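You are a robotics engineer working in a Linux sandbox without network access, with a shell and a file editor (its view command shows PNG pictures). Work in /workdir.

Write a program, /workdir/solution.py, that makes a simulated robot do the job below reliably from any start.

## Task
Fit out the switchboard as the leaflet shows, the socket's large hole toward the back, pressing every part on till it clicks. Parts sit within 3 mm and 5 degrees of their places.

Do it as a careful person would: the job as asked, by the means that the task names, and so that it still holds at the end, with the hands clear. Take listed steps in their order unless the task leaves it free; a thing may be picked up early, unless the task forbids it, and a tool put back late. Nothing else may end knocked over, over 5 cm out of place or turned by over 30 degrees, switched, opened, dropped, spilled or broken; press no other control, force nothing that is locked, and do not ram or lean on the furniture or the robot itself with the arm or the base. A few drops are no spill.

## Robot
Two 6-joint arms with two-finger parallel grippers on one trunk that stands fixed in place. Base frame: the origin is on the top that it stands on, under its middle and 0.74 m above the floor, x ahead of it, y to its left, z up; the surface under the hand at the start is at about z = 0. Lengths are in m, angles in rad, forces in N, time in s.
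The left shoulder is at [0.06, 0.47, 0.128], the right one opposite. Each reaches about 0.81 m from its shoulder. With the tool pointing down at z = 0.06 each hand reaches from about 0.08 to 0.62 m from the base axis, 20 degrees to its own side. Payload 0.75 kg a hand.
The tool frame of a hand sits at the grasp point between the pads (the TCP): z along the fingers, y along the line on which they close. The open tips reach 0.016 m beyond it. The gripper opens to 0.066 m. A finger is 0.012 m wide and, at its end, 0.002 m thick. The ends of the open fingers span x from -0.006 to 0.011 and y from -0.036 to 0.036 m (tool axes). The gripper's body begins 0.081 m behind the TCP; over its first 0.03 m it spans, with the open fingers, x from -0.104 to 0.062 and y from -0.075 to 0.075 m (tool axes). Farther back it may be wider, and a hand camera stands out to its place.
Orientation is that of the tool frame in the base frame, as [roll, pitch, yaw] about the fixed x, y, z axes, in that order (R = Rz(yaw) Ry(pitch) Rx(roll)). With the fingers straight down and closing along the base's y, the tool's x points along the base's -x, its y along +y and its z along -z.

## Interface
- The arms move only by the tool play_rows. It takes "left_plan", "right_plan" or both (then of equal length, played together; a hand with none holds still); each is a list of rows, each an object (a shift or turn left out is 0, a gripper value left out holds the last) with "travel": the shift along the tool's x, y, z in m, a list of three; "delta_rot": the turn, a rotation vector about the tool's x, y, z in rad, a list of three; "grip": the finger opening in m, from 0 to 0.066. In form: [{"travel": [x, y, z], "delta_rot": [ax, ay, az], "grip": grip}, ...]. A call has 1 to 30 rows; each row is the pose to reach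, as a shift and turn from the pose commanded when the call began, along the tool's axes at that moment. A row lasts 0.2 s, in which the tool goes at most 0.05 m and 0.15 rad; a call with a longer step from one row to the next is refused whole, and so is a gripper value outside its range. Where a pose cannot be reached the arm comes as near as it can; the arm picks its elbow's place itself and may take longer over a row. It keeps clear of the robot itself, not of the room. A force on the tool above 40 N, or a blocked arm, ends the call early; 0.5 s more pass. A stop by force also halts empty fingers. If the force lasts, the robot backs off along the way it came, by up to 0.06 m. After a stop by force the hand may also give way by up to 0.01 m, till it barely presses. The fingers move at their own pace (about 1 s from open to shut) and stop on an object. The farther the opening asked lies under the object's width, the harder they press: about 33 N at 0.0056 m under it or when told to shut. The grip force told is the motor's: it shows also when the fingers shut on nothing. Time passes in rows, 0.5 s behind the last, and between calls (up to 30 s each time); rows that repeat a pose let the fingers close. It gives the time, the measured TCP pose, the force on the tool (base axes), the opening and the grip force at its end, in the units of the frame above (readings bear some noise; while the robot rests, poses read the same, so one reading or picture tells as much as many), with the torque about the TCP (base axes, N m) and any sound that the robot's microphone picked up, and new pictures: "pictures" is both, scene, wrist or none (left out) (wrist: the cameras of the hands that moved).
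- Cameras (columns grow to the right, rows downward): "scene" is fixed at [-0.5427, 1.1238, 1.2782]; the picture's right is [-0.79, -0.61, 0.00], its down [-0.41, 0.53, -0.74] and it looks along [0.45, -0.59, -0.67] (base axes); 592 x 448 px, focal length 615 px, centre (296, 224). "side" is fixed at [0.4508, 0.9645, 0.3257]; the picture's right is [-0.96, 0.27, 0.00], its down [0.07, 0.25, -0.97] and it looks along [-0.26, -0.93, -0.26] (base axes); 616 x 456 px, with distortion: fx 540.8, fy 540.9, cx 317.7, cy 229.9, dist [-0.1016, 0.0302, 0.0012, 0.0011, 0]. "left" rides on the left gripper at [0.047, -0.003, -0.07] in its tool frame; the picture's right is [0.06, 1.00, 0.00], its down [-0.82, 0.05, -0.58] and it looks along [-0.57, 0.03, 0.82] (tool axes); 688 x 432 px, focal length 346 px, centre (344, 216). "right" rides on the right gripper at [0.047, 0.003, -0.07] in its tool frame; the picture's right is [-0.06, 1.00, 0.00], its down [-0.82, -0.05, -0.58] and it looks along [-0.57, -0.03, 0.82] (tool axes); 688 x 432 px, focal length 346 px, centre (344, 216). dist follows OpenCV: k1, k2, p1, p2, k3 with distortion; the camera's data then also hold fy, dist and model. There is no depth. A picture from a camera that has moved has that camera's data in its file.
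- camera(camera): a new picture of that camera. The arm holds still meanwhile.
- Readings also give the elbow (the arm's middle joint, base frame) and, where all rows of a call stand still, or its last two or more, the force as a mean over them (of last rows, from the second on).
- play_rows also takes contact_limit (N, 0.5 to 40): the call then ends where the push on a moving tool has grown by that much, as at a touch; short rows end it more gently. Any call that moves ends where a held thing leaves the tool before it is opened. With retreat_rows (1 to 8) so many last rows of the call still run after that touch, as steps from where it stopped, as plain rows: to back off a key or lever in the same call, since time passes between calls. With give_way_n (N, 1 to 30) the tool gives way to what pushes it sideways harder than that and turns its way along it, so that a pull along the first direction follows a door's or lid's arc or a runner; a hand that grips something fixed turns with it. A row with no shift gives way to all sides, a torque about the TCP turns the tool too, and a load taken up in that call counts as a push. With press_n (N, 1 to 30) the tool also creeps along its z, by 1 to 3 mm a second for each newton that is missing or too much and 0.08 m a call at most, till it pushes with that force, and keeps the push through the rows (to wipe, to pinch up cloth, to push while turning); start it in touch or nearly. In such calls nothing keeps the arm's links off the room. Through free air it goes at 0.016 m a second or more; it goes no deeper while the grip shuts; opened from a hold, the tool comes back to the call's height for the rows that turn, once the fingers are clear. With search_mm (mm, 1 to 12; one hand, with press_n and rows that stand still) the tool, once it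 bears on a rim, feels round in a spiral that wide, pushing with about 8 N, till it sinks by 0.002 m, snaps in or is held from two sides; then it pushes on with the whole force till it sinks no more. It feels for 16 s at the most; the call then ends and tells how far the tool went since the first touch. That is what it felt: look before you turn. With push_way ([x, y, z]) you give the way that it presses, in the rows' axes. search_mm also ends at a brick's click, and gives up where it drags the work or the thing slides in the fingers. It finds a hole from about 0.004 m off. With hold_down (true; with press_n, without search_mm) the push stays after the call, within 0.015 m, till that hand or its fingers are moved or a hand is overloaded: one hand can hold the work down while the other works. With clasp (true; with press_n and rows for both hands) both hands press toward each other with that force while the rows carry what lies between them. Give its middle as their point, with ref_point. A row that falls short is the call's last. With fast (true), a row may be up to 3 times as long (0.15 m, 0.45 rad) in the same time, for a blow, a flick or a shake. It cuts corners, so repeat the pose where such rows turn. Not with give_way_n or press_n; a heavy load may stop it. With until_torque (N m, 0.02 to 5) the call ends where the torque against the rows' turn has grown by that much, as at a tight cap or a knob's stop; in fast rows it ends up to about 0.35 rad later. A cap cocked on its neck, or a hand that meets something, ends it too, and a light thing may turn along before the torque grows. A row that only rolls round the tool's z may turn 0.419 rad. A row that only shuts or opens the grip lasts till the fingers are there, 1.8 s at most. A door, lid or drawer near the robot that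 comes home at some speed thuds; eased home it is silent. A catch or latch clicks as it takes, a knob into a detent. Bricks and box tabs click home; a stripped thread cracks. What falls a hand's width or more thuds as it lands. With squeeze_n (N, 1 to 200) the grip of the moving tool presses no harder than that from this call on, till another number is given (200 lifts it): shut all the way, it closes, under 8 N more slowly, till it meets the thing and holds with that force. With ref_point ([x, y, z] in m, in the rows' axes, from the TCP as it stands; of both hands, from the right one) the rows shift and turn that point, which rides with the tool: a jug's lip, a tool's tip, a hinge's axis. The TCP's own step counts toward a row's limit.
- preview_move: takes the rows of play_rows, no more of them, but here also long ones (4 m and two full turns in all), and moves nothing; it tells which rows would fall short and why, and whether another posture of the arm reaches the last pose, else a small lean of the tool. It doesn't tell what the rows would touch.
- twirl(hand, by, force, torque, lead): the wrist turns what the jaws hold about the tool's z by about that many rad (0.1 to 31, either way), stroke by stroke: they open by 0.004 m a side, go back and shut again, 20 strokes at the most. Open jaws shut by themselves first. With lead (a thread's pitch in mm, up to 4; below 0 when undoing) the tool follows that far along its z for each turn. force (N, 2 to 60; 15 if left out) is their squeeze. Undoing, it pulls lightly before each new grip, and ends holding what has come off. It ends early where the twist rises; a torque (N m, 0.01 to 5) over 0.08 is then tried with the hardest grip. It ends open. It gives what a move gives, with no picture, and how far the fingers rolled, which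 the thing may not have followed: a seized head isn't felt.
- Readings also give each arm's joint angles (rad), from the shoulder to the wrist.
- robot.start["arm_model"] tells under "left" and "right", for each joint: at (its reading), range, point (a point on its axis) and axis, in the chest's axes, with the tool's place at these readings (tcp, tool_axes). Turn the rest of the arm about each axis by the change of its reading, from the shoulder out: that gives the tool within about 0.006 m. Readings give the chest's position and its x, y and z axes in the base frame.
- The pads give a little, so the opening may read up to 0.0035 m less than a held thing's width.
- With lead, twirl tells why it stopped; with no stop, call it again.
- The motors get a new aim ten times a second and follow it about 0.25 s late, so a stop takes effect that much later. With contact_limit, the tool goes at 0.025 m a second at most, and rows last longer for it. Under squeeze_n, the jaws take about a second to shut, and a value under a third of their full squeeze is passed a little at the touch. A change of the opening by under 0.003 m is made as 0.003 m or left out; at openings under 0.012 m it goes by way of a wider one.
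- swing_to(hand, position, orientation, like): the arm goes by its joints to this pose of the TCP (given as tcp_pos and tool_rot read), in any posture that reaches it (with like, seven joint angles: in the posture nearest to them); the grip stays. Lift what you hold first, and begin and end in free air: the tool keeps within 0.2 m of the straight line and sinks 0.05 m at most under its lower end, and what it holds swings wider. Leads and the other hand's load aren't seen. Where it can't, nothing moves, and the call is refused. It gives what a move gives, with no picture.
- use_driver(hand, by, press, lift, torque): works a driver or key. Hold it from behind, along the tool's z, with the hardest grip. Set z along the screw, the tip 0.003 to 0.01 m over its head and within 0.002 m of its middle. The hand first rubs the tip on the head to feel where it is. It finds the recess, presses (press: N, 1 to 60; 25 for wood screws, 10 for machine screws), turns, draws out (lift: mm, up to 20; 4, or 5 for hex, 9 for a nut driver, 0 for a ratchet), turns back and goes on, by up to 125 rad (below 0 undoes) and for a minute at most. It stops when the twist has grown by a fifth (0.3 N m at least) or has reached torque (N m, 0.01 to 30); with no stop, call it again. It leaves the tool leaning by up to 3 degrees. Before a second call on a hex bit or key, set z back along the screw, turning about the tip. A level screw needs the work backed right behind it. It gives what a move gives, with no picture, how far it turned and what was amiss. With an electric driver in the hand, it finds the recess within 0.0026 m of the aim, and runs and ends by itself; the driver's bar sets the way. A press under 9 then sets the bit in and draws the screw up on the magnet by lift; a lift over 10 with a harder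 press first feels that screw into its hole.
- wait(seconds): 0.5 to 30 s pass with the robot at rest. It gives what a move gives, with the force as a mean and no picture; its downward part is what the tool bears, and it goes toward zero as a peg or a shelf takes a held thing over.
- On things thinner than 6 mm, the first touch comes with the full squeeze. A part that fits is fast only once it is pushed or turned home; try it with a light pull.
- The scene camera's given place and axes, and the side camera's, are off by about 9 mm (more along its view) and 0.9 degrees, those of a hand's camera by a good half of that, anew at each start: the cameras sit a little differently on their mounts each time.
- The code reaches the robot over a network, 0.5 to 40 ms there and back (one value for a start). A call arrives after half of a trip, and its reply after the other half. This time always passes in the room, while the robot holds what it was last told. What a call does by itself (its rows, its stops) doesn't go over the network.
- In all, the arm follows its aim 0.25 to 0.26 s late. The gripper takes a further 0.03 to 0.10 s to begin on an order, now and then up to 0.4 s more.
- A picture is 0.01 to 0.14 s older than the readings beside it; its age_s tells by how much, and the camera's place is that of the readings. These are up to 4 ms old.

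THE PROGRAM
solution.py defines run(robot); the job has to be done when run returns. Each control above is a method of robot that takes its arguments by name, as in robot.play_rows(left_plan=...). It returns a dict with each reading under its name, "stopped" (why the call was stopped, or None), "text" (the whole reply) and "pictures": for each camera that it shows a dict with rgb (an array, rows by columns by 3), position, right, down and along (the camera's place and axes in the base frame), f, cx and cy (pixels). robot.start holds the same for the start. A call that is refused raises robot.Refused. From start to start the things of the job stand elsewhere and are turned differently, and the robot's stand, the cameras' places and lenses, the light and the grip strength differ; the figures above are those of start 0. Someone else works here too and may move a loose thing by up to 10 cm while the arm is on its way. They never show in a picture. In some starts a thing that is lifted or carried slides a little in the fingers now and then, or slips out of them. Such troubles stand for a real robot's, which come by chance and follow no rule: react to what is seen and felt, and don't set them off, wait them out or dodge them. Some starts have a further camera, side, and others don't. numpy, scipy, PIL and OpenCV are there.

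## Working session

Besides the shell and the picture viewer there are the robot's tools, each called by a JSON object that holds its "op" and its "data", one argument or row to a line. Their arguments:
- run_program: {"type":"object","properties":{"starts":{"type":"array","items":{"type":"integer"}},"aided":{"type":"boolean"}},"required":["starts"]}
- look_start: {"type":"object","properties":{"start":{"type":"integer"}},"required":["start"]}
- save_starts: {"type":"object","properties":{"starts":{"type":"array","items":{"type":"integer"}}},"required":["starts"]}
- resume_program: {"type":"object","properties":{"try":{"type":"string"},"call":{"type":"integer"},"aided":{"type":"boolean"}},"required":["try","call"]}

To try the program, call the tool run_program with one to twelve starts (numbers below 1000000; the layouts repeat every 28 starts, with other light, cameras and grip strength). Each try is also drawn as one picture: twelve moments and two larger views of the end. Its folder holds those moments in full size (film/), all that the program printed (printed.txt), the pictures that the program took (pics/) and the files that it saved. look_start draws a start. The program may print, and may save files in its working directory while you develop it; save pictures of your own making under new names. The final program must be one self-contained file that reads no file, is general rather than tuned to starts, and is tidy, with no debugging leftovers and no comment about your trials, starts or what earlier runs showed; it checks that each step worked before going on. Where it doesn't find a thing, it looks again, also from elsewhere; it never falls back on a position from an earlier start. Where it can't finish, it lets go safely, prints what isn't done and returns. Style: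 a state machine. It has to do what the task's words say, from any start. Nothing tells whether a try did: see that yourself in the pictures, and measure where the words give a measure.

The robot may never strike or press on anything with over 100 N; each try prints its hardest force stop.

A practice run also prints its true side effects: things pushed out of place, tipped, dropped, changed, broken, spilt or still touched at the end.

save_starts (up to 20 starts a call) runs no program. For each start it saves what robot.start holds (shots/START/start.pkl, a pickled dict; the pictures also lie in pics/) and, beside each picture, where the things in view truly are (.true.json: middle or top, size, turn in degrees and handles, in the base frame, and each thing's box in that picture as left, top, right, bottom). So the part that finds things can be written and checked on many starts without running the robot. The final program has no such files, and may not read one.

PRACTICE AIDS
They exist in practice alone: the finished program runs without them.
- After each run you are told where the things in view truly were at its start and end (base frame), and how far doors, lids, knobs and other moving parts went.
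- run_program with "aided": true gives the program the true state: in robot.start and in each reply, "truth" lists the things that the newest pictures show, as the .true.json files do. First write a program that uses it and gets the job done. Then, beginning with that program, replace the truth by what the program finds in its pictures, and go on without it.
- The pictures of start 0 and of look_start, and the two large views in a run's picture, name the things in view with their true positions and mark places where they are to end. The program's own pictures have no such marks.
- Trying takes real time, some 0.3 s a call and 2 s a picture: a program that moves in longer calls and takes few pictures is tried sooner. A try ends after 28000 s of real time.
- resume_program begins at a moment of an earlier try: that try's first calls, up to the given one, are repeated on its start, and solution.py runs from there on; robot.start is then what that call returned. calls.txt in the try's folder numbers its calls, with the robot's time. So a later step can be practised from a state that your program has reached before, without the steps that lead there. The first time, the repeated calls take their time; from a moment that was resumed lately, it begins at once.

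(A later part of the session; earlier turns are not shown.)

```bash
cd /workdir/dev; cat src/80_job.py
```

```text
# ---------------------------------------------------------------- the job

class State(Enum):
    CALIBRATE = auto()   # learn the hand cameras' mounts and the joints' errors; find the box
    SURVEY = auto()      # find the leaflet and the loose parts
    SEARCH = auto()      # look for one that has been moved or has fallen
    CHOOSE = auto()      # take up the leaflet's next step, with a part for it
    INSPECT = auto()     # look at that part from near by and plan the grip
    PICK = auto()        # grip it and lift it
    CARRY = auto()       # see how it sits in the fingers and decide where it goes
    SET_DOWN = auto()    # put it on the table for a better grip
    ALIGN = auto()       # hold it over its seat and see where the box is
    INSERT = auto()      # lower it till it has entered
    PRESS = auto()       # push till it clicks, and let go
    TAMP = auto()        # if it is in but hasn't clicked: push on it with the fingertips
    VERIFY = auto()      # see that it sits
    RECOVER = auto()     # after trouble: put down what is held and get clear
    FINISH = auto()      # take the hands away and report


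# Heights of a part over its seat: where it meets what takes it, where it seems to have entered, where it surely has.
ENTRY = {'knob': (8.4, 5.5, 3), 'carrier': (8, 7.2, 6.5), 'frame': (10, 6.8, 3)}
MODULE_ENTRY = (15, 12, 6.5)
LOOK_ALIKES = ({'switch', 'bell'}, {'base', 'neon'})   # when they lie with the face turned away
MAX_PUSH = 31         # N
MAX_SETBACKS = 18     # for one step


class Fitter:
    """The state machine: each state is a method that gives the next state, or raises Trouble."""

    def __init__(self, robot):
        self.robot = robot
        self.arms = [Arm(robot, name) for name in ('left', 'right')]
        self.bench = Bench([arm.shoulder for arm in self.arms])
        self.random = np.random.default_rng(0)
        self.arm = self.arms[0]     # the one at work
        self.calibrated = False
        self.step = 0
        self.setbacks = self.surveys = self.pecks = self.tamps = 0
        self.shunned = []           # grips that have failed
        self.part = self.planner = self.grasp = self.goal = None
        self.trail = None           # where a part was last before it went missing
        self.hold = None            # the held part's pose in the tool frame
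        self.width = 0.0            # and the opening at which the fingers stopped on it
        self.may_seat = True        # out of the present grip
        self.tamping = None         # the tool's pose with the fingertips on the seated part

    def run(self, state=State.CALIBRATE):
        while state:
            checkpoint(self, state)  # dev
            try:
                state = getattr(self, state.name.lower())()
            except (Trouble, self.robot.Refused) as trouble:
                print(f'step {self.step + 1}: {trouble}')
                log('TROUBLE', trouble)  # dev
                self.setbacks += 1
                state = State.RECOVER
            if state and self.setbacks > MAX_SETBACKS:
                state = State.FINISH

    # ------------------------------------------------------------ moving about

    def body(self):
        """The points of the hand at work and of what it holds."""
        points = hand_points(round(self.arm.opening))
        if self.hold is None:
            return points
        corners = SHAPES[self.part.kind].corners
        load = carry(self.hold, lattice(corners.min(0), corners.max(0), 20))
        return np.vstack([points, np.c_[load, np.full(len(load), 4)]])

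    def travel(self, goal, grip=None):
        """Takes the hand to a pose, drawing it in and up on the way as far as needed to keep clear."""
        arm, obstacles, points = self.arm, self.bench.obstacles(), self.body()
        start, end = arm.q, arm.joints(goal)
        wanted = min(20, *(obstacles.clearance(arm.tool_at(q), points) - 2 for q in (start, end)))
        best, least = None, min(0, wanted) - 1e-3
        for first, second in sorted(itertools.product((0, 0.2, 0.5, 1), repeat=2), key=sum):
            stops = [start, arm.drawn_in(start, first), arm.drawn_in(end, second), end]
            path = [q for a, b in zip(stops, stops[1:]) if (a != b).any() for q in arm.route(a, b)] or [end]
            if min(map(arm.room, path)) > min(0, arm.room(start), arm.room(end)) - 0.03:
                clear = min(obstacles.clearance(arm.tool_at(q), points) for q in path)
                if clear > least:
                    best, least = path, clear
                if clear >= wanted:
                    break
        if best is None:
            raise Trouble(f'the {arm.name} hand finds no clear way')
        arm.follow(best, grip)

    def park(self):
        arm = self.arm
        self.travel(pose(arm.shoulder + (280, -40 * arm.side, 110), down(0)), None if self.hold is not None else WIDE)

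    def use(self, arm):
        if arm is not self.arm:
            self.park()
            self.arm = arm

    def look_at(self, point, distance, yaw, pitch=10 * DEG):
        """A view of a point; after setbacks, from a little elsewhere each time."""
        arm, obstacles, points = self.arm, self.bench.obstacles(), self.body()
        change = self.random.normal(size=2) * np.clip(self.setbacks - 2, 0, 3) * (8 * DEG, 3 * DEG)
        for T in arm.viewpoints(point, distance, yaw + change[0], pitch + change[1]):
            if obstacles.clearance(T, points) > 12:
                self.travel(T, None if self.hold is not None else WIDE)
                return self.view()
        raise Trouble(f'the {arm.name} camera cannot be brought there')

    def view(self):
        view = self.arm.view()
        if self.hold is None and self.calibrated:
            self.bench.map_ground(view)
        return view

    def nearest_arm(self, point):
        return min(self.arms, key=lambda arm: apart(arm.shoulder, point))

    # ------------------------------------------------------------ getting to know the scene

    def calibrate(self):
        bench, sightings = self.bench, []
        for arm in self.arms:
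            self.arm = arm
            arm.reset_aim()
            self.park()
            pictures = [arm.picture()]
            self.travel(pose((260, 250 * arm.side, 240), down(-20 * DEG * arm.side, 15 * DEG)))
            pictures.append(arm.picture())
            arm.cast = colour_cast(pictures)
            arm.mount, met = find_mount(pictures, [arm.opening], arm.mount, arm.cast)
            log('   mount', arm.mount[:3, 3], met)  # dev
            self.park()
        for number, arm in enumerate(self.arms):
            self.use(arm)
            for distance, yaw, pitch in ((280, 0, 10), (260, 60, 20), (220, 30, 35), (200, 0, 0), (180, -90, 0), (200, -150, 10)):
                box = find_box(self.look_at(bench.box[:3, 3], distance, yaw * DEG * arm.side, pitch * DEG),
                               bench.level_box, bench.board)
                if box is not None:
                    bench.box = box
                    sightings.append((number, arm.q, inv(arm.tool) @ box))
                log('   box', None if box is None else box[:3, 3])  # dev
            if sum(k == number for k, _, _ in sightings) < 4:
                raise Trouble(f'the {arm.name} camera does not find the box')
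        errors, worst = find_joint_errors([arm.shoulder for arm in self.arms], sightings)
        log('   errors', errors * 1e3, worst)  # dev
        if worst > 3:
            raise Trouble('the views of the box do not agree')
        for arm, found in zip(self.arms, errors):
            arm.errors = found
        bench.box = self.arm.tool_at(sightings[-1][1]) @ sightings[-1][2]
        self.calibrated = True
        return State.SURVEY

    def survey(self):
        """Each further survey starts afresh and looks from other places."""
        bench, views = self.bench, []
        for arm in sorted(self.arms, key=lambda arm: arm is not self.arm):
            self.use(arm)
            for x, y in ((130, 110), (260, 190), (390, 130), (390, 390), (270, 410), (170, 310)):
                shift = self.random.uniform(-1, 1, 3) * (self.surveys > 0)
                point = np.array([x, y * arm.side, 0]) + shift * (35, 35, 0)
                views.append(self.look_at(point, 260, arm.bearing(point) * 0.5 + shift[2] * 50 * DEG, 18 * DEG))
        bench.find_sheet()
        bench.loose = []
        bench.take_stock([bench.masked(view) for view in views])
        log('   loose', *['%s(%d,%d t%d %.2f)' % (p.kind, *p.middle[:2], tilt(p.T) / DEG, p.share) for p in bench.loose])  # dev
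        self.surveys += 1
        return State.CHOOSE

    def search(self):
        """Looks from three sides round the place where a part was last."""
        bench, point = self.bench, self.trail * (1, 1, 0)
        self.trail = None
        self.use(self.nearest_arm(point))
        views = [self.look_at(point, 240, self.arm.bearing(point) + yaw * DEG, 15 * DEG) for yaw in (0, 100, -100)]
        bench.take_stock([bench.masked(view) for view in views], point, 170)
        log('   loose', *['%s(%d,%d t%d %.2f)' % (p.kind, *p.middle[:2], tilt(p.T) / DEG, p.share) for p in bench.loose])  # dev
        return State.CHOOSE

    def may_be_next(self, part):
        kinds = {part.kind, LEAFLET[self.step][0]}
        return len(kinds) == 1 or kinds in LOOK_ALIKES and tilt(part.T) > 45 * DEG

    def choose(self):
        """Of like parts the left one goes to the left seat, so that each hand works on its own side."""
        bench = self.bench
        if not bench.missing:
            return State.FINISH
        self.step = len(bench.done)
        kind = LEAFLET[self.step][0]
        seats = sorted((step for step in range(self.step, len(LEAFLET)) if LEAFLET[step][0] == kind),
                       key=lambda step: tuple(LEAFLET[step][1][:2, 3]))
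        parts = sorted((part for part in bench.loose if part.kind == kind), key=lambda part: -part.share - part.met)
        if parts:
            parts = sorted(parts[:len(seats)], key=lambda part: -part.middle[1])
            self.part = parts[(min(seats.index(self.step), len(parts) - 1) + self.setbacks // 6) % len(parts)]
            return State.INSPECT
        surplus = [part for part in bench.loose
                   if sum(other.kind == part.kind for other in bench.loose) > bench.missing.count(part.kind)]
        for part in sorted(surplus, key=lambda part: (not self.may_be_next(part), -part.score)):
            if self.may_be_next(part) or not part.met:
                self.part = part
                return State.INSPECT
        print(f'step {self.step + 1}: no {kind} is in sight')
        if self.setbacks >= 4:
            bench.fallen.add(kind)
        self.setbacks += 4
        return State.SURVEY

    def look_closely(self, seen):
        """Gives what a near view shows where this part was seen; None if there is nothing."""
        bench, point = self.bench, seen.middle
        self.use(self.nearest_arm(point))
        view = bench.masked(self.look_at(point, 200 if seen.kind == 'frame' else 160, self.arm.bearing(point)))
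        bench.loose.remove(seen)
        ways = [way for way in bench.ways if (way[0] == 'frame') == (seen.kind == 'frame')]
        part = examine(view, point * (1, 1, 0) + Z * 3, ways, seen.kind)
        if part is None:
            return None
        log('   close', part.kind, part.middle, 'tilt %.0f share %.2f met %.2f' % (tilt(part.T) / DEG, part.share, part.met), truth(part))  # dev
        view.cover_shape(SHAPES[part.kind], part.T)
        bench.take_stock([view], part.middle, 100)
        bench.loose = [other for other in bench.loose if not same_thing(part, other)] + [part]
        return part

    def square_up(self, part):
        """The regulator's face is nearly square: which way its body lies shows only from the side."""
        poses, votes = (part.T, spun(part.T, np.pi / 2)), 0
        for yaw in (-45, 45, 0):
            side = np.round((self.arm.bearing(part.middle) + yaw * DEG - heading(part.T)) / (np.pi / 2)) * np.pi / 2
            view = self.look_at(part.middle, 150, heading(part.T) + side + (yaw == 0) * np.pi / 4, -25 * DEG)
            same, other = (max(fit[0] for fit in edge_fits(SHAPES[part.kind], T, [view], (2, 2, 2, 0.3, 0.3, 2), 8))
                           for T in poses)
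            votes += other - same
            log('   square', '%.3f %.3f' % (same, other), 'view %.0f' % (np.arccos(unit(view.camera[:3, 3] - part.middle)[2]) / DEG), 'heading %.0f' % (heading(part.T) / DEG), truth(part))  # dev
            if abs(votes) > 0.12:
                break
        part.T = poses[int(votes > 0)]

    def inspect(self):
        seen = self.part
        self.part = self.look_closely(seen)
        if self.part is None:
            self.trail = seen.middle if self.may_be_next(seen) else None
            raise Trouble(f'the {seen.kind} is not where it was seen')
        if not self.may_be_next(self.part):
            raise Trouble(f'from near by, that is the {self.part.kind}')
        if self.part.kind == 'regulator':
            self.square_up(self.part)
        self.planner = Planner(self.bench, self.arms, self.part, self.step, self.shunned)
        arm, self.grasp = self.planner.first_grip()
        self.use(arm)
        return State.PICK

    # ------------------------------------------------------------ handling a part

    def opening_at(self, tool, width):
        """The opening that leaves the fingers the most room between the part and its neighbours."""
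        obstacles = self.bench.obstacles(but=self.part)
        return max((min(width + spare, WIDE) for spare in (14, 11, 8, 6)), key=lambda opening: min(
            obstacles.clearance(moved(tool, Z * 3), hand_points(opening)), (opening - width) / 2, 5))

    def pick(self):
        arm, part, grasp, shape = self.arm, self.part, self.grasp, SHAPES[self.part.kind]
        self.shunned.append((arm.name, part.T @ grasp.T))
        self.travel(moved(part.T @ grasp.T, Z * 45), WIDE)
        level = tilt(part.T) < 1.5 * DEG
        T, met = fit_edges(shape, part.T, [self.view()], (3, 3, 2, *[0.5 if level else 3] * 2, 0.1 if part.kind == 'knob' else 3))
        log('   second look', gap(part.T, T) * UNITS, '%.2f' % met)  # dev
        if met < max(0.6 - 0.02 * self.setbacks, 0.4):
            raise Trouble(f'the {part.kind} does not lie as it seemed to')
        part.T, tool = T, T @ grasp.T
        opening = self.opening_at(tool, grasp.width)
        arm.go(moved(tool, Z * 25), grip=opening)
        arm.go(moved(tool, Z * 16), within=2.5, pace=6)
        arm.go(tool, within=1.8, pace=6)
        log('   at grasp', gap(tool, arm.tool) * UNITS, opening)  # dev
        if abs(gap(tool, arm.tool)[2]) > 4:
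            raise Trouble(f'the fingers do not get down beside the {part.kind}')
        self.hold = clamped(inv(arm.tool) @ T, grasp)
        arm.grip(0)
        self.width = arm.opening
        log('   width', self.width, grasp.width)  # dev
        if not -5 < arm.opening - grasp.width < 2:
            self.hold = None
            arm.grip(opening)
            raise Trouble(f'the fingers did not close on the {part.kind} as they should')
        self.bench.loose.remove(part)
        arm.rise(50, pace=10)
        self.shunned.pop()
        self.may_seat = True
        return State.CARRY

    def check_grip(self):
        if self.arm.opening < self.width - 5:
            raise Trouble(f'the {self.part.kind} has left the fingers')

    def check_hold(self, doubt=1.5):
        """Sees again how the part sits in the fingers. Gives the view."""
        self.check_grip()
        view, tool = self.view(), self.arm.tool
        view.screens = [(self.bench.board, self.bench.box)]
        T, met = find_held(view, SHAPES[self.part.kind], tool @ self.hold, tool[:3, :3], doubt)
        view.screens = []
        log('   hold', gap(self.hold, inv(tool) @ T) * UNITS, '%.2f' % met, truth(Sighting(self.part.kind, T, 0, 0)))  # dev
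        if met < 0.5 or askew(gap(tool @ self.hold, T), tool[:3, :3]):
            self.may_seat = False
        self.hold = clamped(inv(tool) @ T, self.grasp) if self.may_seat else inv(tool) @ T
        return view

    def carry(self):
        part, view = self.part, self.check_hold(4)
        if self.may_seat and self.hold[2, 2] < -0.8:
            part.kind, turned = recognise(view, part.kind, self.arm.tool @ self.hold)
            self.may_seat = part.kind == LEAFLET[self.step][0] and not turned
            if not self.may_seat: log('   RECOGNISED', part.kind, turned)  # dev
        T = inv(self.hold)
        grasp = Grasp(T, self.grasp.width, 0, seating_cost(part.kind, T))
        self.goal, is_seat = self.planner.destination(self.arm, grasp, self.may_seat)
        return State.ALIGN if is_seat else State.SET_DOWN

    def set_down(self):
        arm = self.arm
        self.setbacks += 1
        self.travel(moved(self.goal @ inv(self.hold), Z * 45))
        self.check_hold()
        tool = self.goal @ inv(self.hold)
        arm.go(moved(tool, Z * 8))
        arm.go(moved(tool, -Z * 2), pace=3)
        self.check_grip()
        self.part.T, self.part.met = arm.tool @ self.hold, 0.0
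        log('   put down', gap(self.goal, self.part.T) * UNITS, arm.force)  # dev
        self.bench.loose.append(self.part)
        arm.relax()
        self.let_go()
        return State.INSPECT

    def let_go(self):
        arm = self.arm
        self.hold = None
        arm.grip(self.width + 11)
        arm.go(moved(arm.tool, Z * 20), pace=7)
        arm.rise(30)

    # ------------------------------------------------------------ seating it

    @property
    def entry(self):
        return ENTRY.get(self.part.kind, MODULE_ENTRY)

    @property
    def seat(self):
        """The part's seat, turned the way that was chosen."""
        seat = pose(carry(self.bench.box, LEAFLET[self.step][1][:3, 3]), self.bench.level_box[:3, :3])
        return min((spun(seat, angle) for angle in turns_alike(self.part.kind)),
                   key=lambda T: np.linalg.norm(gap(T, self.goal)[3:]))

    def over_seat(self, height, aside=(0, 0)):
        return moved(self.seat, self.bench.level_box[:3, :3] @ (*aside, height)) @ inv(self.hold)

    @property
    def offset(self):
        """The held part's place, counted from its seat in the box's axes."""
        return gap(self.seat, self.arm.tool @ self.hold)[:3] @ self.bench.level_box[:3, :3]

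    def check_box(self, view):
        """Refines the box's pose; tells whether the view shows it about where it was."""
        bench = self.bench
        if self.hold is not None:
            view.cover_shape(SHAPES[self.part.kind], self.arm.tool @ self.hold)
        box, met = fit_edges(bench.board, bench.level_box, [view], (3, 3, 1, 0.4, 0.4, 1.5))
        log('   box', gap(bench.level_box, box) * UNITS, '%.2f' % met)  # dev
        if met > 0.6:
            bench.box = box
        return met > 0.6

    def refind_box(self):
        """Looks for the box from higher up; gives the view that shows it."""
        bench = self.bench
        self.setbacks += 1
        self.arm.rise(50)
        for distance, yaw in ((260, 0), (300, 60), (300, -60)):
            point = bench.level_box[:3, 3]
            view = self.look_at(point, distance, self.arm.bearing(point) + yaw * DEG)
            if self.hold is not None:
                view.cover_shape(SHAPES[self.part.kind], self.arm.tool @ self.hold)
            box = find_box(view, bench.level_box, bench.board)
            if box is not None:
                bench.box = box
                self.planner = Planner(bench, self.arms, self.part, self.step, self.shunned)
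                return view
        raise Trouble('the box is not in sight')

    def sight_seat(self):
        """Looks at the held part and the box; tells whether the seating can go on."""
        if not self.check_box(self.check_hold()):
            self.refind_box()
            return False
        return self.may_seat and np.isfinite(seating_cost(self.part.kind, inv(self.hold), 6 * DEG))

    def align(self):
        self.travel(self.over_seat(self.entry[0] + 35))
        self.pecks = self.tamps = 0
        self.arm.clicked = False
        return State.INSERT if self.sight_seat() else State.CARRY

    def insert(self):
        """One try, each a little farther aside; the joints stick, so that no two end alike."""
        arm, (meets, entered, _) = self.arm, self.entry
        self.pecks += 1
        if self.pecks > 10:
            raise Trouble(f'the {self.part.kind} does not enter')
        arm.go(self.over_seat(meets + 14), pace=8)
        if not self.sight_seat():
            arm.rise(20)
            return State.CARRY
        aside = self.random.normal(size=2) * 0.15 * min(self.pecks - 1, 6)
        arm.go(self.over_seat(meets + 9, aside), pace=3)
        arm.go(self.over_seat(meets + 4, aside), pace=3)
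        before = gap(self.seat, arm.tool @ self.hold) * UNITS  # dev
        arm.go(self.over_seat(meets - 5, aside), pace=2)
        log('   peck', aside, self.offset, 'from', before, arm.force)  # dev
        if self.offset[2] < entered:
            return State.PRESS
        arm.go(moved(arm.tool, Z * 8), pace=4)
        return State.INSERT

    def push_home(self, home):
        """Pushes the tool down toward a pose, harder whenever it doesn't get on, till the part clicks.
        A part that stays high is not forced."""
        arm, force = self.arm, 0
        while not arm.clicked and force < MAX_PUSH and arm.force[2] < MAX_PUSH:
            height = arm.tool[2, 3] - home[2, 3]
            if force > 8 and height > self.entry[2]:
                break
            arm.bear_down(pose((*arm.tool[:2, 3], home[2, 3] + max(height - 4, 0)), home[:3, :3]), force)
            log('   push', force, gap(home, arm.tool) * UNITS, arm.force)  # dev
            if arm.tool[2, 3] - home[2, 3] > height - 1.5:
                force += 4
        arm.relax()

    def press(self):
        arm = self.arm
        with suppress(Trouble):   # a stop by force: the look that follows tells what to do
            self.push_home(self.over_seat(0))
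        if not arm.clicked:
            self.check_box(self.check_hold())
            log('   unclicked', gap(self.seat, arm.tool @ self.hold) * UNITS)  # dev
            if self.offset[2] > self.entry[2] or tilt(arm.tool @ self.hold) > 8 * DEG:
                arm.go(moved(arm.tool, Z * 12), pace=3)
                return State.INSERT
        top = face_piece(self.part.kind)[1][2]
        self.tamping = moved(self.over_seat(0), Z * (top - carry(inv(self.hold), Z * TIP)[2]))
        self.let_go()
        return State.VERIFY if arm.clicked else State.TAMP

    def tamp(self):
        arm = self.arm
        self.tamps += 1
        arm.go(moved(self.tamping, Z * 18), grip=self.width - 5)
        arm.go(moved(self.tamping, Z * 10), within=1.5, pace=3)
        arm.go(moved(self.tamping, Z * 2), pace=2)
        self.push_home(self.tamping)
        arm.rise(50)
        return State.VERIFY

    def verify(self):
        bench, kind = self.bench, self.part.kind
        self.arm.grip(WIDE)
        view, others = self.view(), bench.board
        bench.done.append(self.step)
        if not self.check_box(view):
            view = self.refind_box()
        view.screens = [(others, bench.box)]
        T, met = fit_edges(SHAPES[kind], self.seat, [view], (1, 1, 3, 1, 1, 1))
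        log('   seated', gap(self.seat, T) * UNITS, '%.2f' % met, truth(Sighting(kind, self.seat, 0, 0)))  # dev
        if met < 0.4 or not self.arm.clicked and self.tamps < 3:
            bench.done.pop()
            if met < 0.4:
                self.trail = self.seat[:3, 3]
                bench.fallen.add(kind)
                raise Trouble(f'the {kind} is not in its seat')
            return State.TAMP
        if not self.arm.clicked:
            print(f'step {self.step + 1}: the {kind} is in its seat, but was not heard to click')
        self.part, self.setbacks, self.shunned = None, 0, []
        return State.CHOOSE

    # ------------------------------------------------------------ trouble, and the end

    def recover(self):
        arm, place = self.arm, self.arm.tool[:3, 3]
        arm.rise(50, pace=8)
        arm.reset_aim()
        if not self.calibrated:
            return State.CALIBRATE
        if self.hold is not None:
            if arm.opening > self.width - 5:
                self.may_seat = False
                return State.CARRY
            self.hold, self.trail = None, place
            self.bench.fallen.add(self.part.kind)
            log('   LOST at', place)  # dev
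        return State.CHOOSE if self.trail is None else State.SEARCH

    def put_away(self):
        if self.hold is not None and self.arm.opening > self.width - 5:
            self.may_seat = False
            self.carry()
            self.set_down()

    def finish(self):
        for action in (lambda: self.arm.rise(50), self.arm.reset_aim, self.put_away, self.park):
            try:
                action()
            except (Trouble, self.robot.Refused) as trouble:
                print(f'at the end: {trouble}')
        missing = self.bench.missing
        print('not done: ' + ', '.join(missing) if missing else 'the switchboard is fitted out')


def run(robot):
    Fitter(robot).run()
```

```bash
cd /workdir/dev; cat src/10_geom.py src/20_shape.py src/25_parts.py
```

```text
"""Fits out the switchboard: ten modules, the knob, the fuse carrier and two frames.

Everything is found in the hand cameras by matching simple 3-D models to the pictures.
Lengths are in mm, angles in rad, poses are 4 x 4 matrices.
"""
import itertools
import math
from contextlib import suppress
from dataclasses import dataclass
from enum import Enum, auto
from functools import cache, cached_property

import cv2
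import numpy as np
from scipy import ndimage
from scipy.optimize import least_squares
from scipy.spatial.transform import Rotation

DEG = np.pi / 180
X, Y, Z = np.eye(3)


# ---------------------------------------------------------------- geometry

def rot(vector):
    return cv2.Rodrigues(np.asarray(vector, float))[0]


def rotvec(matrix):
    return Rotation.from_matrix(matrix).as_rotvec()


def unit(v):
    return v / (np.linalg.norm(v, axis=-1, keepdims=True) + 1e-12)


def pose(position=(0, 0, 0), axes=None):
    T = np.eye(4)
    T[:3, 3] = position
    if axes is not None:
        T[:3, :3] = axes
    return T


def turn(vector):
    return pose(axes=rot(vector))


def inv(T):
    return pose(-T[:3, :3].T @ T[:3, 3], T[:3, :3].T)


def carry(T, points):
    return points @ T[:3, :3].T + T[:3, 3]


def moved(T, shift=(0, 0, 0), spin=(0, 0, 0)):
    """T shifted, and turned about its own origin, both in the axes it is given in."""
    return pose(T[:3, 3] + shift, rot(spin) @ T[:3, :3])


def gap(A, B):
    """The shift and turn that take pose A to pose B."""
    return np.r_[B[:3, 3] - A[:3, 3], rotvec(B[:3, :3] @ A[:3, :3].T)]


def tilt(T):
    return np.arccos(np.clip(T[2, 2], -1, 1))


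def heading(T):
    return np.arctan2(T[1, 0] - T[0, 1], T[0, 0] + T[1, 1])


def apart(a, b):
    """The distance between two points, seen from above."""
    return np.hypot(a[0] - b[0], a[1] - b[1])


def lattice(low, high, pitch):
    steps = [np.linspace(a, b, int(np.ceil(abs(b - a) / pitch)) + 1) for a, b in zip(low, high)]
    return np.stack(np.meshgrid(*steps), -1).reshape(-1, len(steps))


def rect(width, length, x=0.0, y=0.0):
    return np.array([[-1, -1], [1, -1], [1, 1], [-1, 1]]) * (width / 2, length / 2) + (x, y)


def disc(diameter, x=0.0, y=0.0, corners=20):
    a = np.arange(corners) * 2 * np.pi / corners
    return np.c_[np.cos(a), np.sin(a)] * diameter / 2 + (x, y)


def raised(points, *heights):
    return np.vstack([np.c_[points[:, :2], np.full(len(points), z)] for z in heights])


# ---------------------------------------------------------------- models

# Colours as (log red/green, log blue/green, log green): mean, and spread.
COLOURS = {
    'table': ((-0.165, -0.13, 4.85), (0.035, 0.04, 0.33)),
    'board': ((-0.165, 0.27, 4.45), (0.05, 0.06, 0.30)),
    'white': ((0.02, -0.05, 5.25), (0.04, 0.045, 0.28)),
    'ivory': ((0.035, -0.13, 5.25), (0.04, 0.05, 0.28)),
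    'grey': ((0.0, 0.0, 4.95), (0.035, 0.035, 0.22)),
    'steel': ((0.0, 0.0, 4.85), (0.04, 0.05, 0.38)),
    'chrome': ((0.0, 0.02, 5.1), (0.05, 0.06, 0.45)),
    'black': ((-0.02, 0.02, 3.70), (0.055, 0.085, 0.40)),
    'dark': ((-0.02, 0.02, 3.50), (0.06, 0.09, 0.35)),
    'red': ((0.88, -0.07, 4.20), (0.22, 0.08, 0.35)),
    'orange': ((0.50, -0.70, 4.75), (0.12, 0.24, 0.30)),
    'gold': ((0.16, -0.45, 4.80), (0.045, 0.12, 0.42)),
    'yellow': ((0.15, -1.10, 5.05), (0.05, 0.24, 0.28)),
    'green': ((-0.68, -0.44, 4.85), (0.19, 0.10, 0.32)),
    'wood': ((0.19, -0.13, 4.30), (0.08, 0.08, 0.28)),
}
PALETTE = list(COLOURS)


class Shape:
    """A thing made of convex blocks and flat marks, stacked along its z axis."""

    def __init__(self):
        self.pieces = []   # corners, colour, whether it is a flat mark
        self.solids = []   # face normals, face offsets
        self.lines = []    # two ends, the two faces' normals, bevel, colour, whether flat

    def block(self, outline, low, high, colour, bevel=0.0, edged=True):
        sides = self._normals(outline)
        self.pieces.append((raised(outline, low, high), PALETTE.index(colour), False))
        self.solids.append((np.vstack([sides, Z, -Z]), np.r_[(sides[:, :2] * outline).sum(1), high, -low]))
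        return self.walls(outline, low, high, colour, bevel) if edged else self

    def walls(self, outline, low, high, colour, bevel=0.0):
        """The edges of a block, or of a hole if the outline runs clockwise."""
        sides = self._normals(outline)
        before = np.roll(sides, 1, 0)
        mitre = (sides + before) / (1 + (sides * before).sum(1, keepdims=True))
        core = outline - bevel * mitre[:, :2]
        lower, upper = raised(core, low + bevel), raised(core, high - bevel)
        for i in range(len(core)):
            self.lines += [(upper[i - 1], upper[i], Z, before[i], bevel, colour, False),
                           (lower[i - 1], lower[i], -Z, before[i], bevel, colour, False),
                           (lower[i], upper[i], before[i], sides[i], bevel, colour, False)]
        return self

    def mark(self, outline, z, colour):
        corners = raised(outline, z + 0.01)
        self.pieces.append((corners, PALETTE.index(colour), True))
        for a, b, side in zip(corners, np.roll(corners, -1, 0), self._normals(outline)):
            self.lines.append((a, b, Z, side, 0.0, colour, True))
        return self

    def add(self, other, shift):
        self.pieces += [(corners + shift, *rest) for corners, *rest in other.pieces]
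        self.solids += [(normals, offsets + normals @ shift) for normals, offsets in other.solids]
        self.lines += [(a + shift, b + shift, *rest) for a, b, *rest in other.lines]

    @staticmethod
    def _normals(outline):
        d = np.roll(outline, -1, 0) - outline
        return unit(np.c_[d[:, 1], -d[:, 0], np.zeros(len(d))])

    @cached_property
    def edges(self):
        *geometry, colours, flat = zip(*self.lines)
        return [np.array(column) for column in (*geometry, [PALETTE.index(c) for c in colours], flat)]

    @cached_property
    def corners(self):
        return np.vstack([corners for corners, _, _ in self.pieces])

    @cached_property
    def middle(self):
        return (self.corners.min(0) + self.corners.max(0)) / 2

    @cached_property
    def size(self):
        return np.ptp(self.corners, axis=0)

    @cached_property
    def bounds(self):
        """The lowest and highest corner of each block."""
        return [(corners.min(0), corners.max(0)) for corners, _, flat in self.pieces if not flat]

    def hides(self, points, eye):
        """Which points cannot be seen from the eye (both in the shape's frame)."""
        hidden = np.zeros(len(points), bool)
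        for normals, offsets in self.solids:
            pace = (eye - points) @ normals.T
            reach = (offsets - 0.2 - points @ normals.T) / np.where(abs(pace) < 1e-9, 1e-9, pace)
            enter = np.where(pace < 0, reach, 0).max(1)
            hidden |= np.where(pace >= 0, reach, 1).min(1) > np.maximum(enter, 0)
        return hidden


PITCH = 22.5        # from one pocket to the next
ROW = 37.9          # from the middle of the box to the middle of a row
BOX_HEIGHT = 38.0


def module(colour, cells=1):
    """A body for the pocket below z = 0, and a faceplate above it."""
    return (Shape().block(rect(18.5 + PITCH * (cells - 1), 37.3), -15, 2, 'black')
            .block(rect(22.1 * cells, 45), 0, 10, colour, 0.9))


def frame():
    shape = Shape().walls(rect(165, 58), 0, 9, 'gold', 0.4).walls(rect(135.6, 46.2)[::-1], 0, 9, 'gold')
    for side in (-1, 1):
        shape.block(rect(165, 5.9, 0, side * 26.05), 0, 9, 'gold', edged=False)
        shape.block(rect(14.7, 58, side * 75.15, 0), 0, 9, 'gold', edged=False)
    return shape


def regulator():
    shape = module('grey', 2).block(disc(5.4, corners=12), 8, 19.4, 'gold')
    for dot in disc(36, corners=8):
        shape.mark(disc(2.8, *dot, 6), 10, 'white')
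    return shape


SHAPES = {
    'main': module('red').block(rect(16, 34), 8, 12.6, 'red', edged=False),
    'switch': module('white').block(rect(16, 34), 8, 12.6, 'white', edged=False),
    'bell': module('white').block(disc(17.7), 8, 14.2, 'green', 1),
    'neon': module('black').block(rect(14, 26.4), 8, 13, 'orange', 1),
    'base': module('black').mark(rect(11.7, 29.7), 10, 'dark'),
    'regulator': regulator(),
    'socket': (module('ivory', 2).mark(disc(7.3, 0, 11.2, 12), 10, 'black')
               .mark(disc(5.3, 9.3, -10.5, 12), 10, 'black').mark(disc(5.3, -9.3, -10.5, 12), 10, 'black')),
    'knob': Shape().block(disc(28), 0, 14.4, 'black', 0.8).mark(disc(20.6), 15.2, 'chrome'),
    'carrier': (Shape().block(rect(10.5, 27.7), -8, 2, 'gold').block(rect(16, 34), 0, 14, 'white', 1.55)
                .mark(rect(3.8, 19.6), 14, 'red')),
    'frame': frame(),
}

# The leaflet's steps: what goes where in the box's frame (x to the right, y to the back, z = 0 on its top).
LEAFLET = [(kind, pose((cells * PITCH, row * ROW, z))) for kind, cells, row, z in (
    ('main', -2.5, 1, 0), ('base', -1.5, 1, 0), ('neon', -0.5, 1, 0), ('switch', 0.5, 1, 0), ('regulator', 2, 1, 0),
    ('socket', -2, -1, 0), ('switch', -0.5, -1, 0), ('switch', 0.5, -1, 0), ('switch', 1.5, -1, 0), ('bell', 2.5, -1, 0),
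    ('knob', 2, 1, 11), ('carrier', -1.5, 1, 10), ('frame', 0, 1, 0), ('frame', 0, -1, 0))]


@cache
def board(done):
    """The box with the parts of these steps on it."""
    shape = Shape().block(rect(199.4, 155.5), -BOX_HEIGHT, -21, 'wood', 2.5).block(rect(175, 138.8), -21, 0, 'steel')
    shape.mark(rect(99.8, 11.8), 0.3, 'yellow')
    for step, (kind, seat) in enumerate(LEAFLET):
        if step in done:
            shape.add(SHAPES[kind], seat[:3, 3])
        elif step < 10:
            shape.mark(rect(SHAPES[kind].size[0] - 2.9 + 0.4 * (SHAPES[kind].size[0] > 30), 38.1, *seat[:2, 3]), 0, 'black')
    return shape
```

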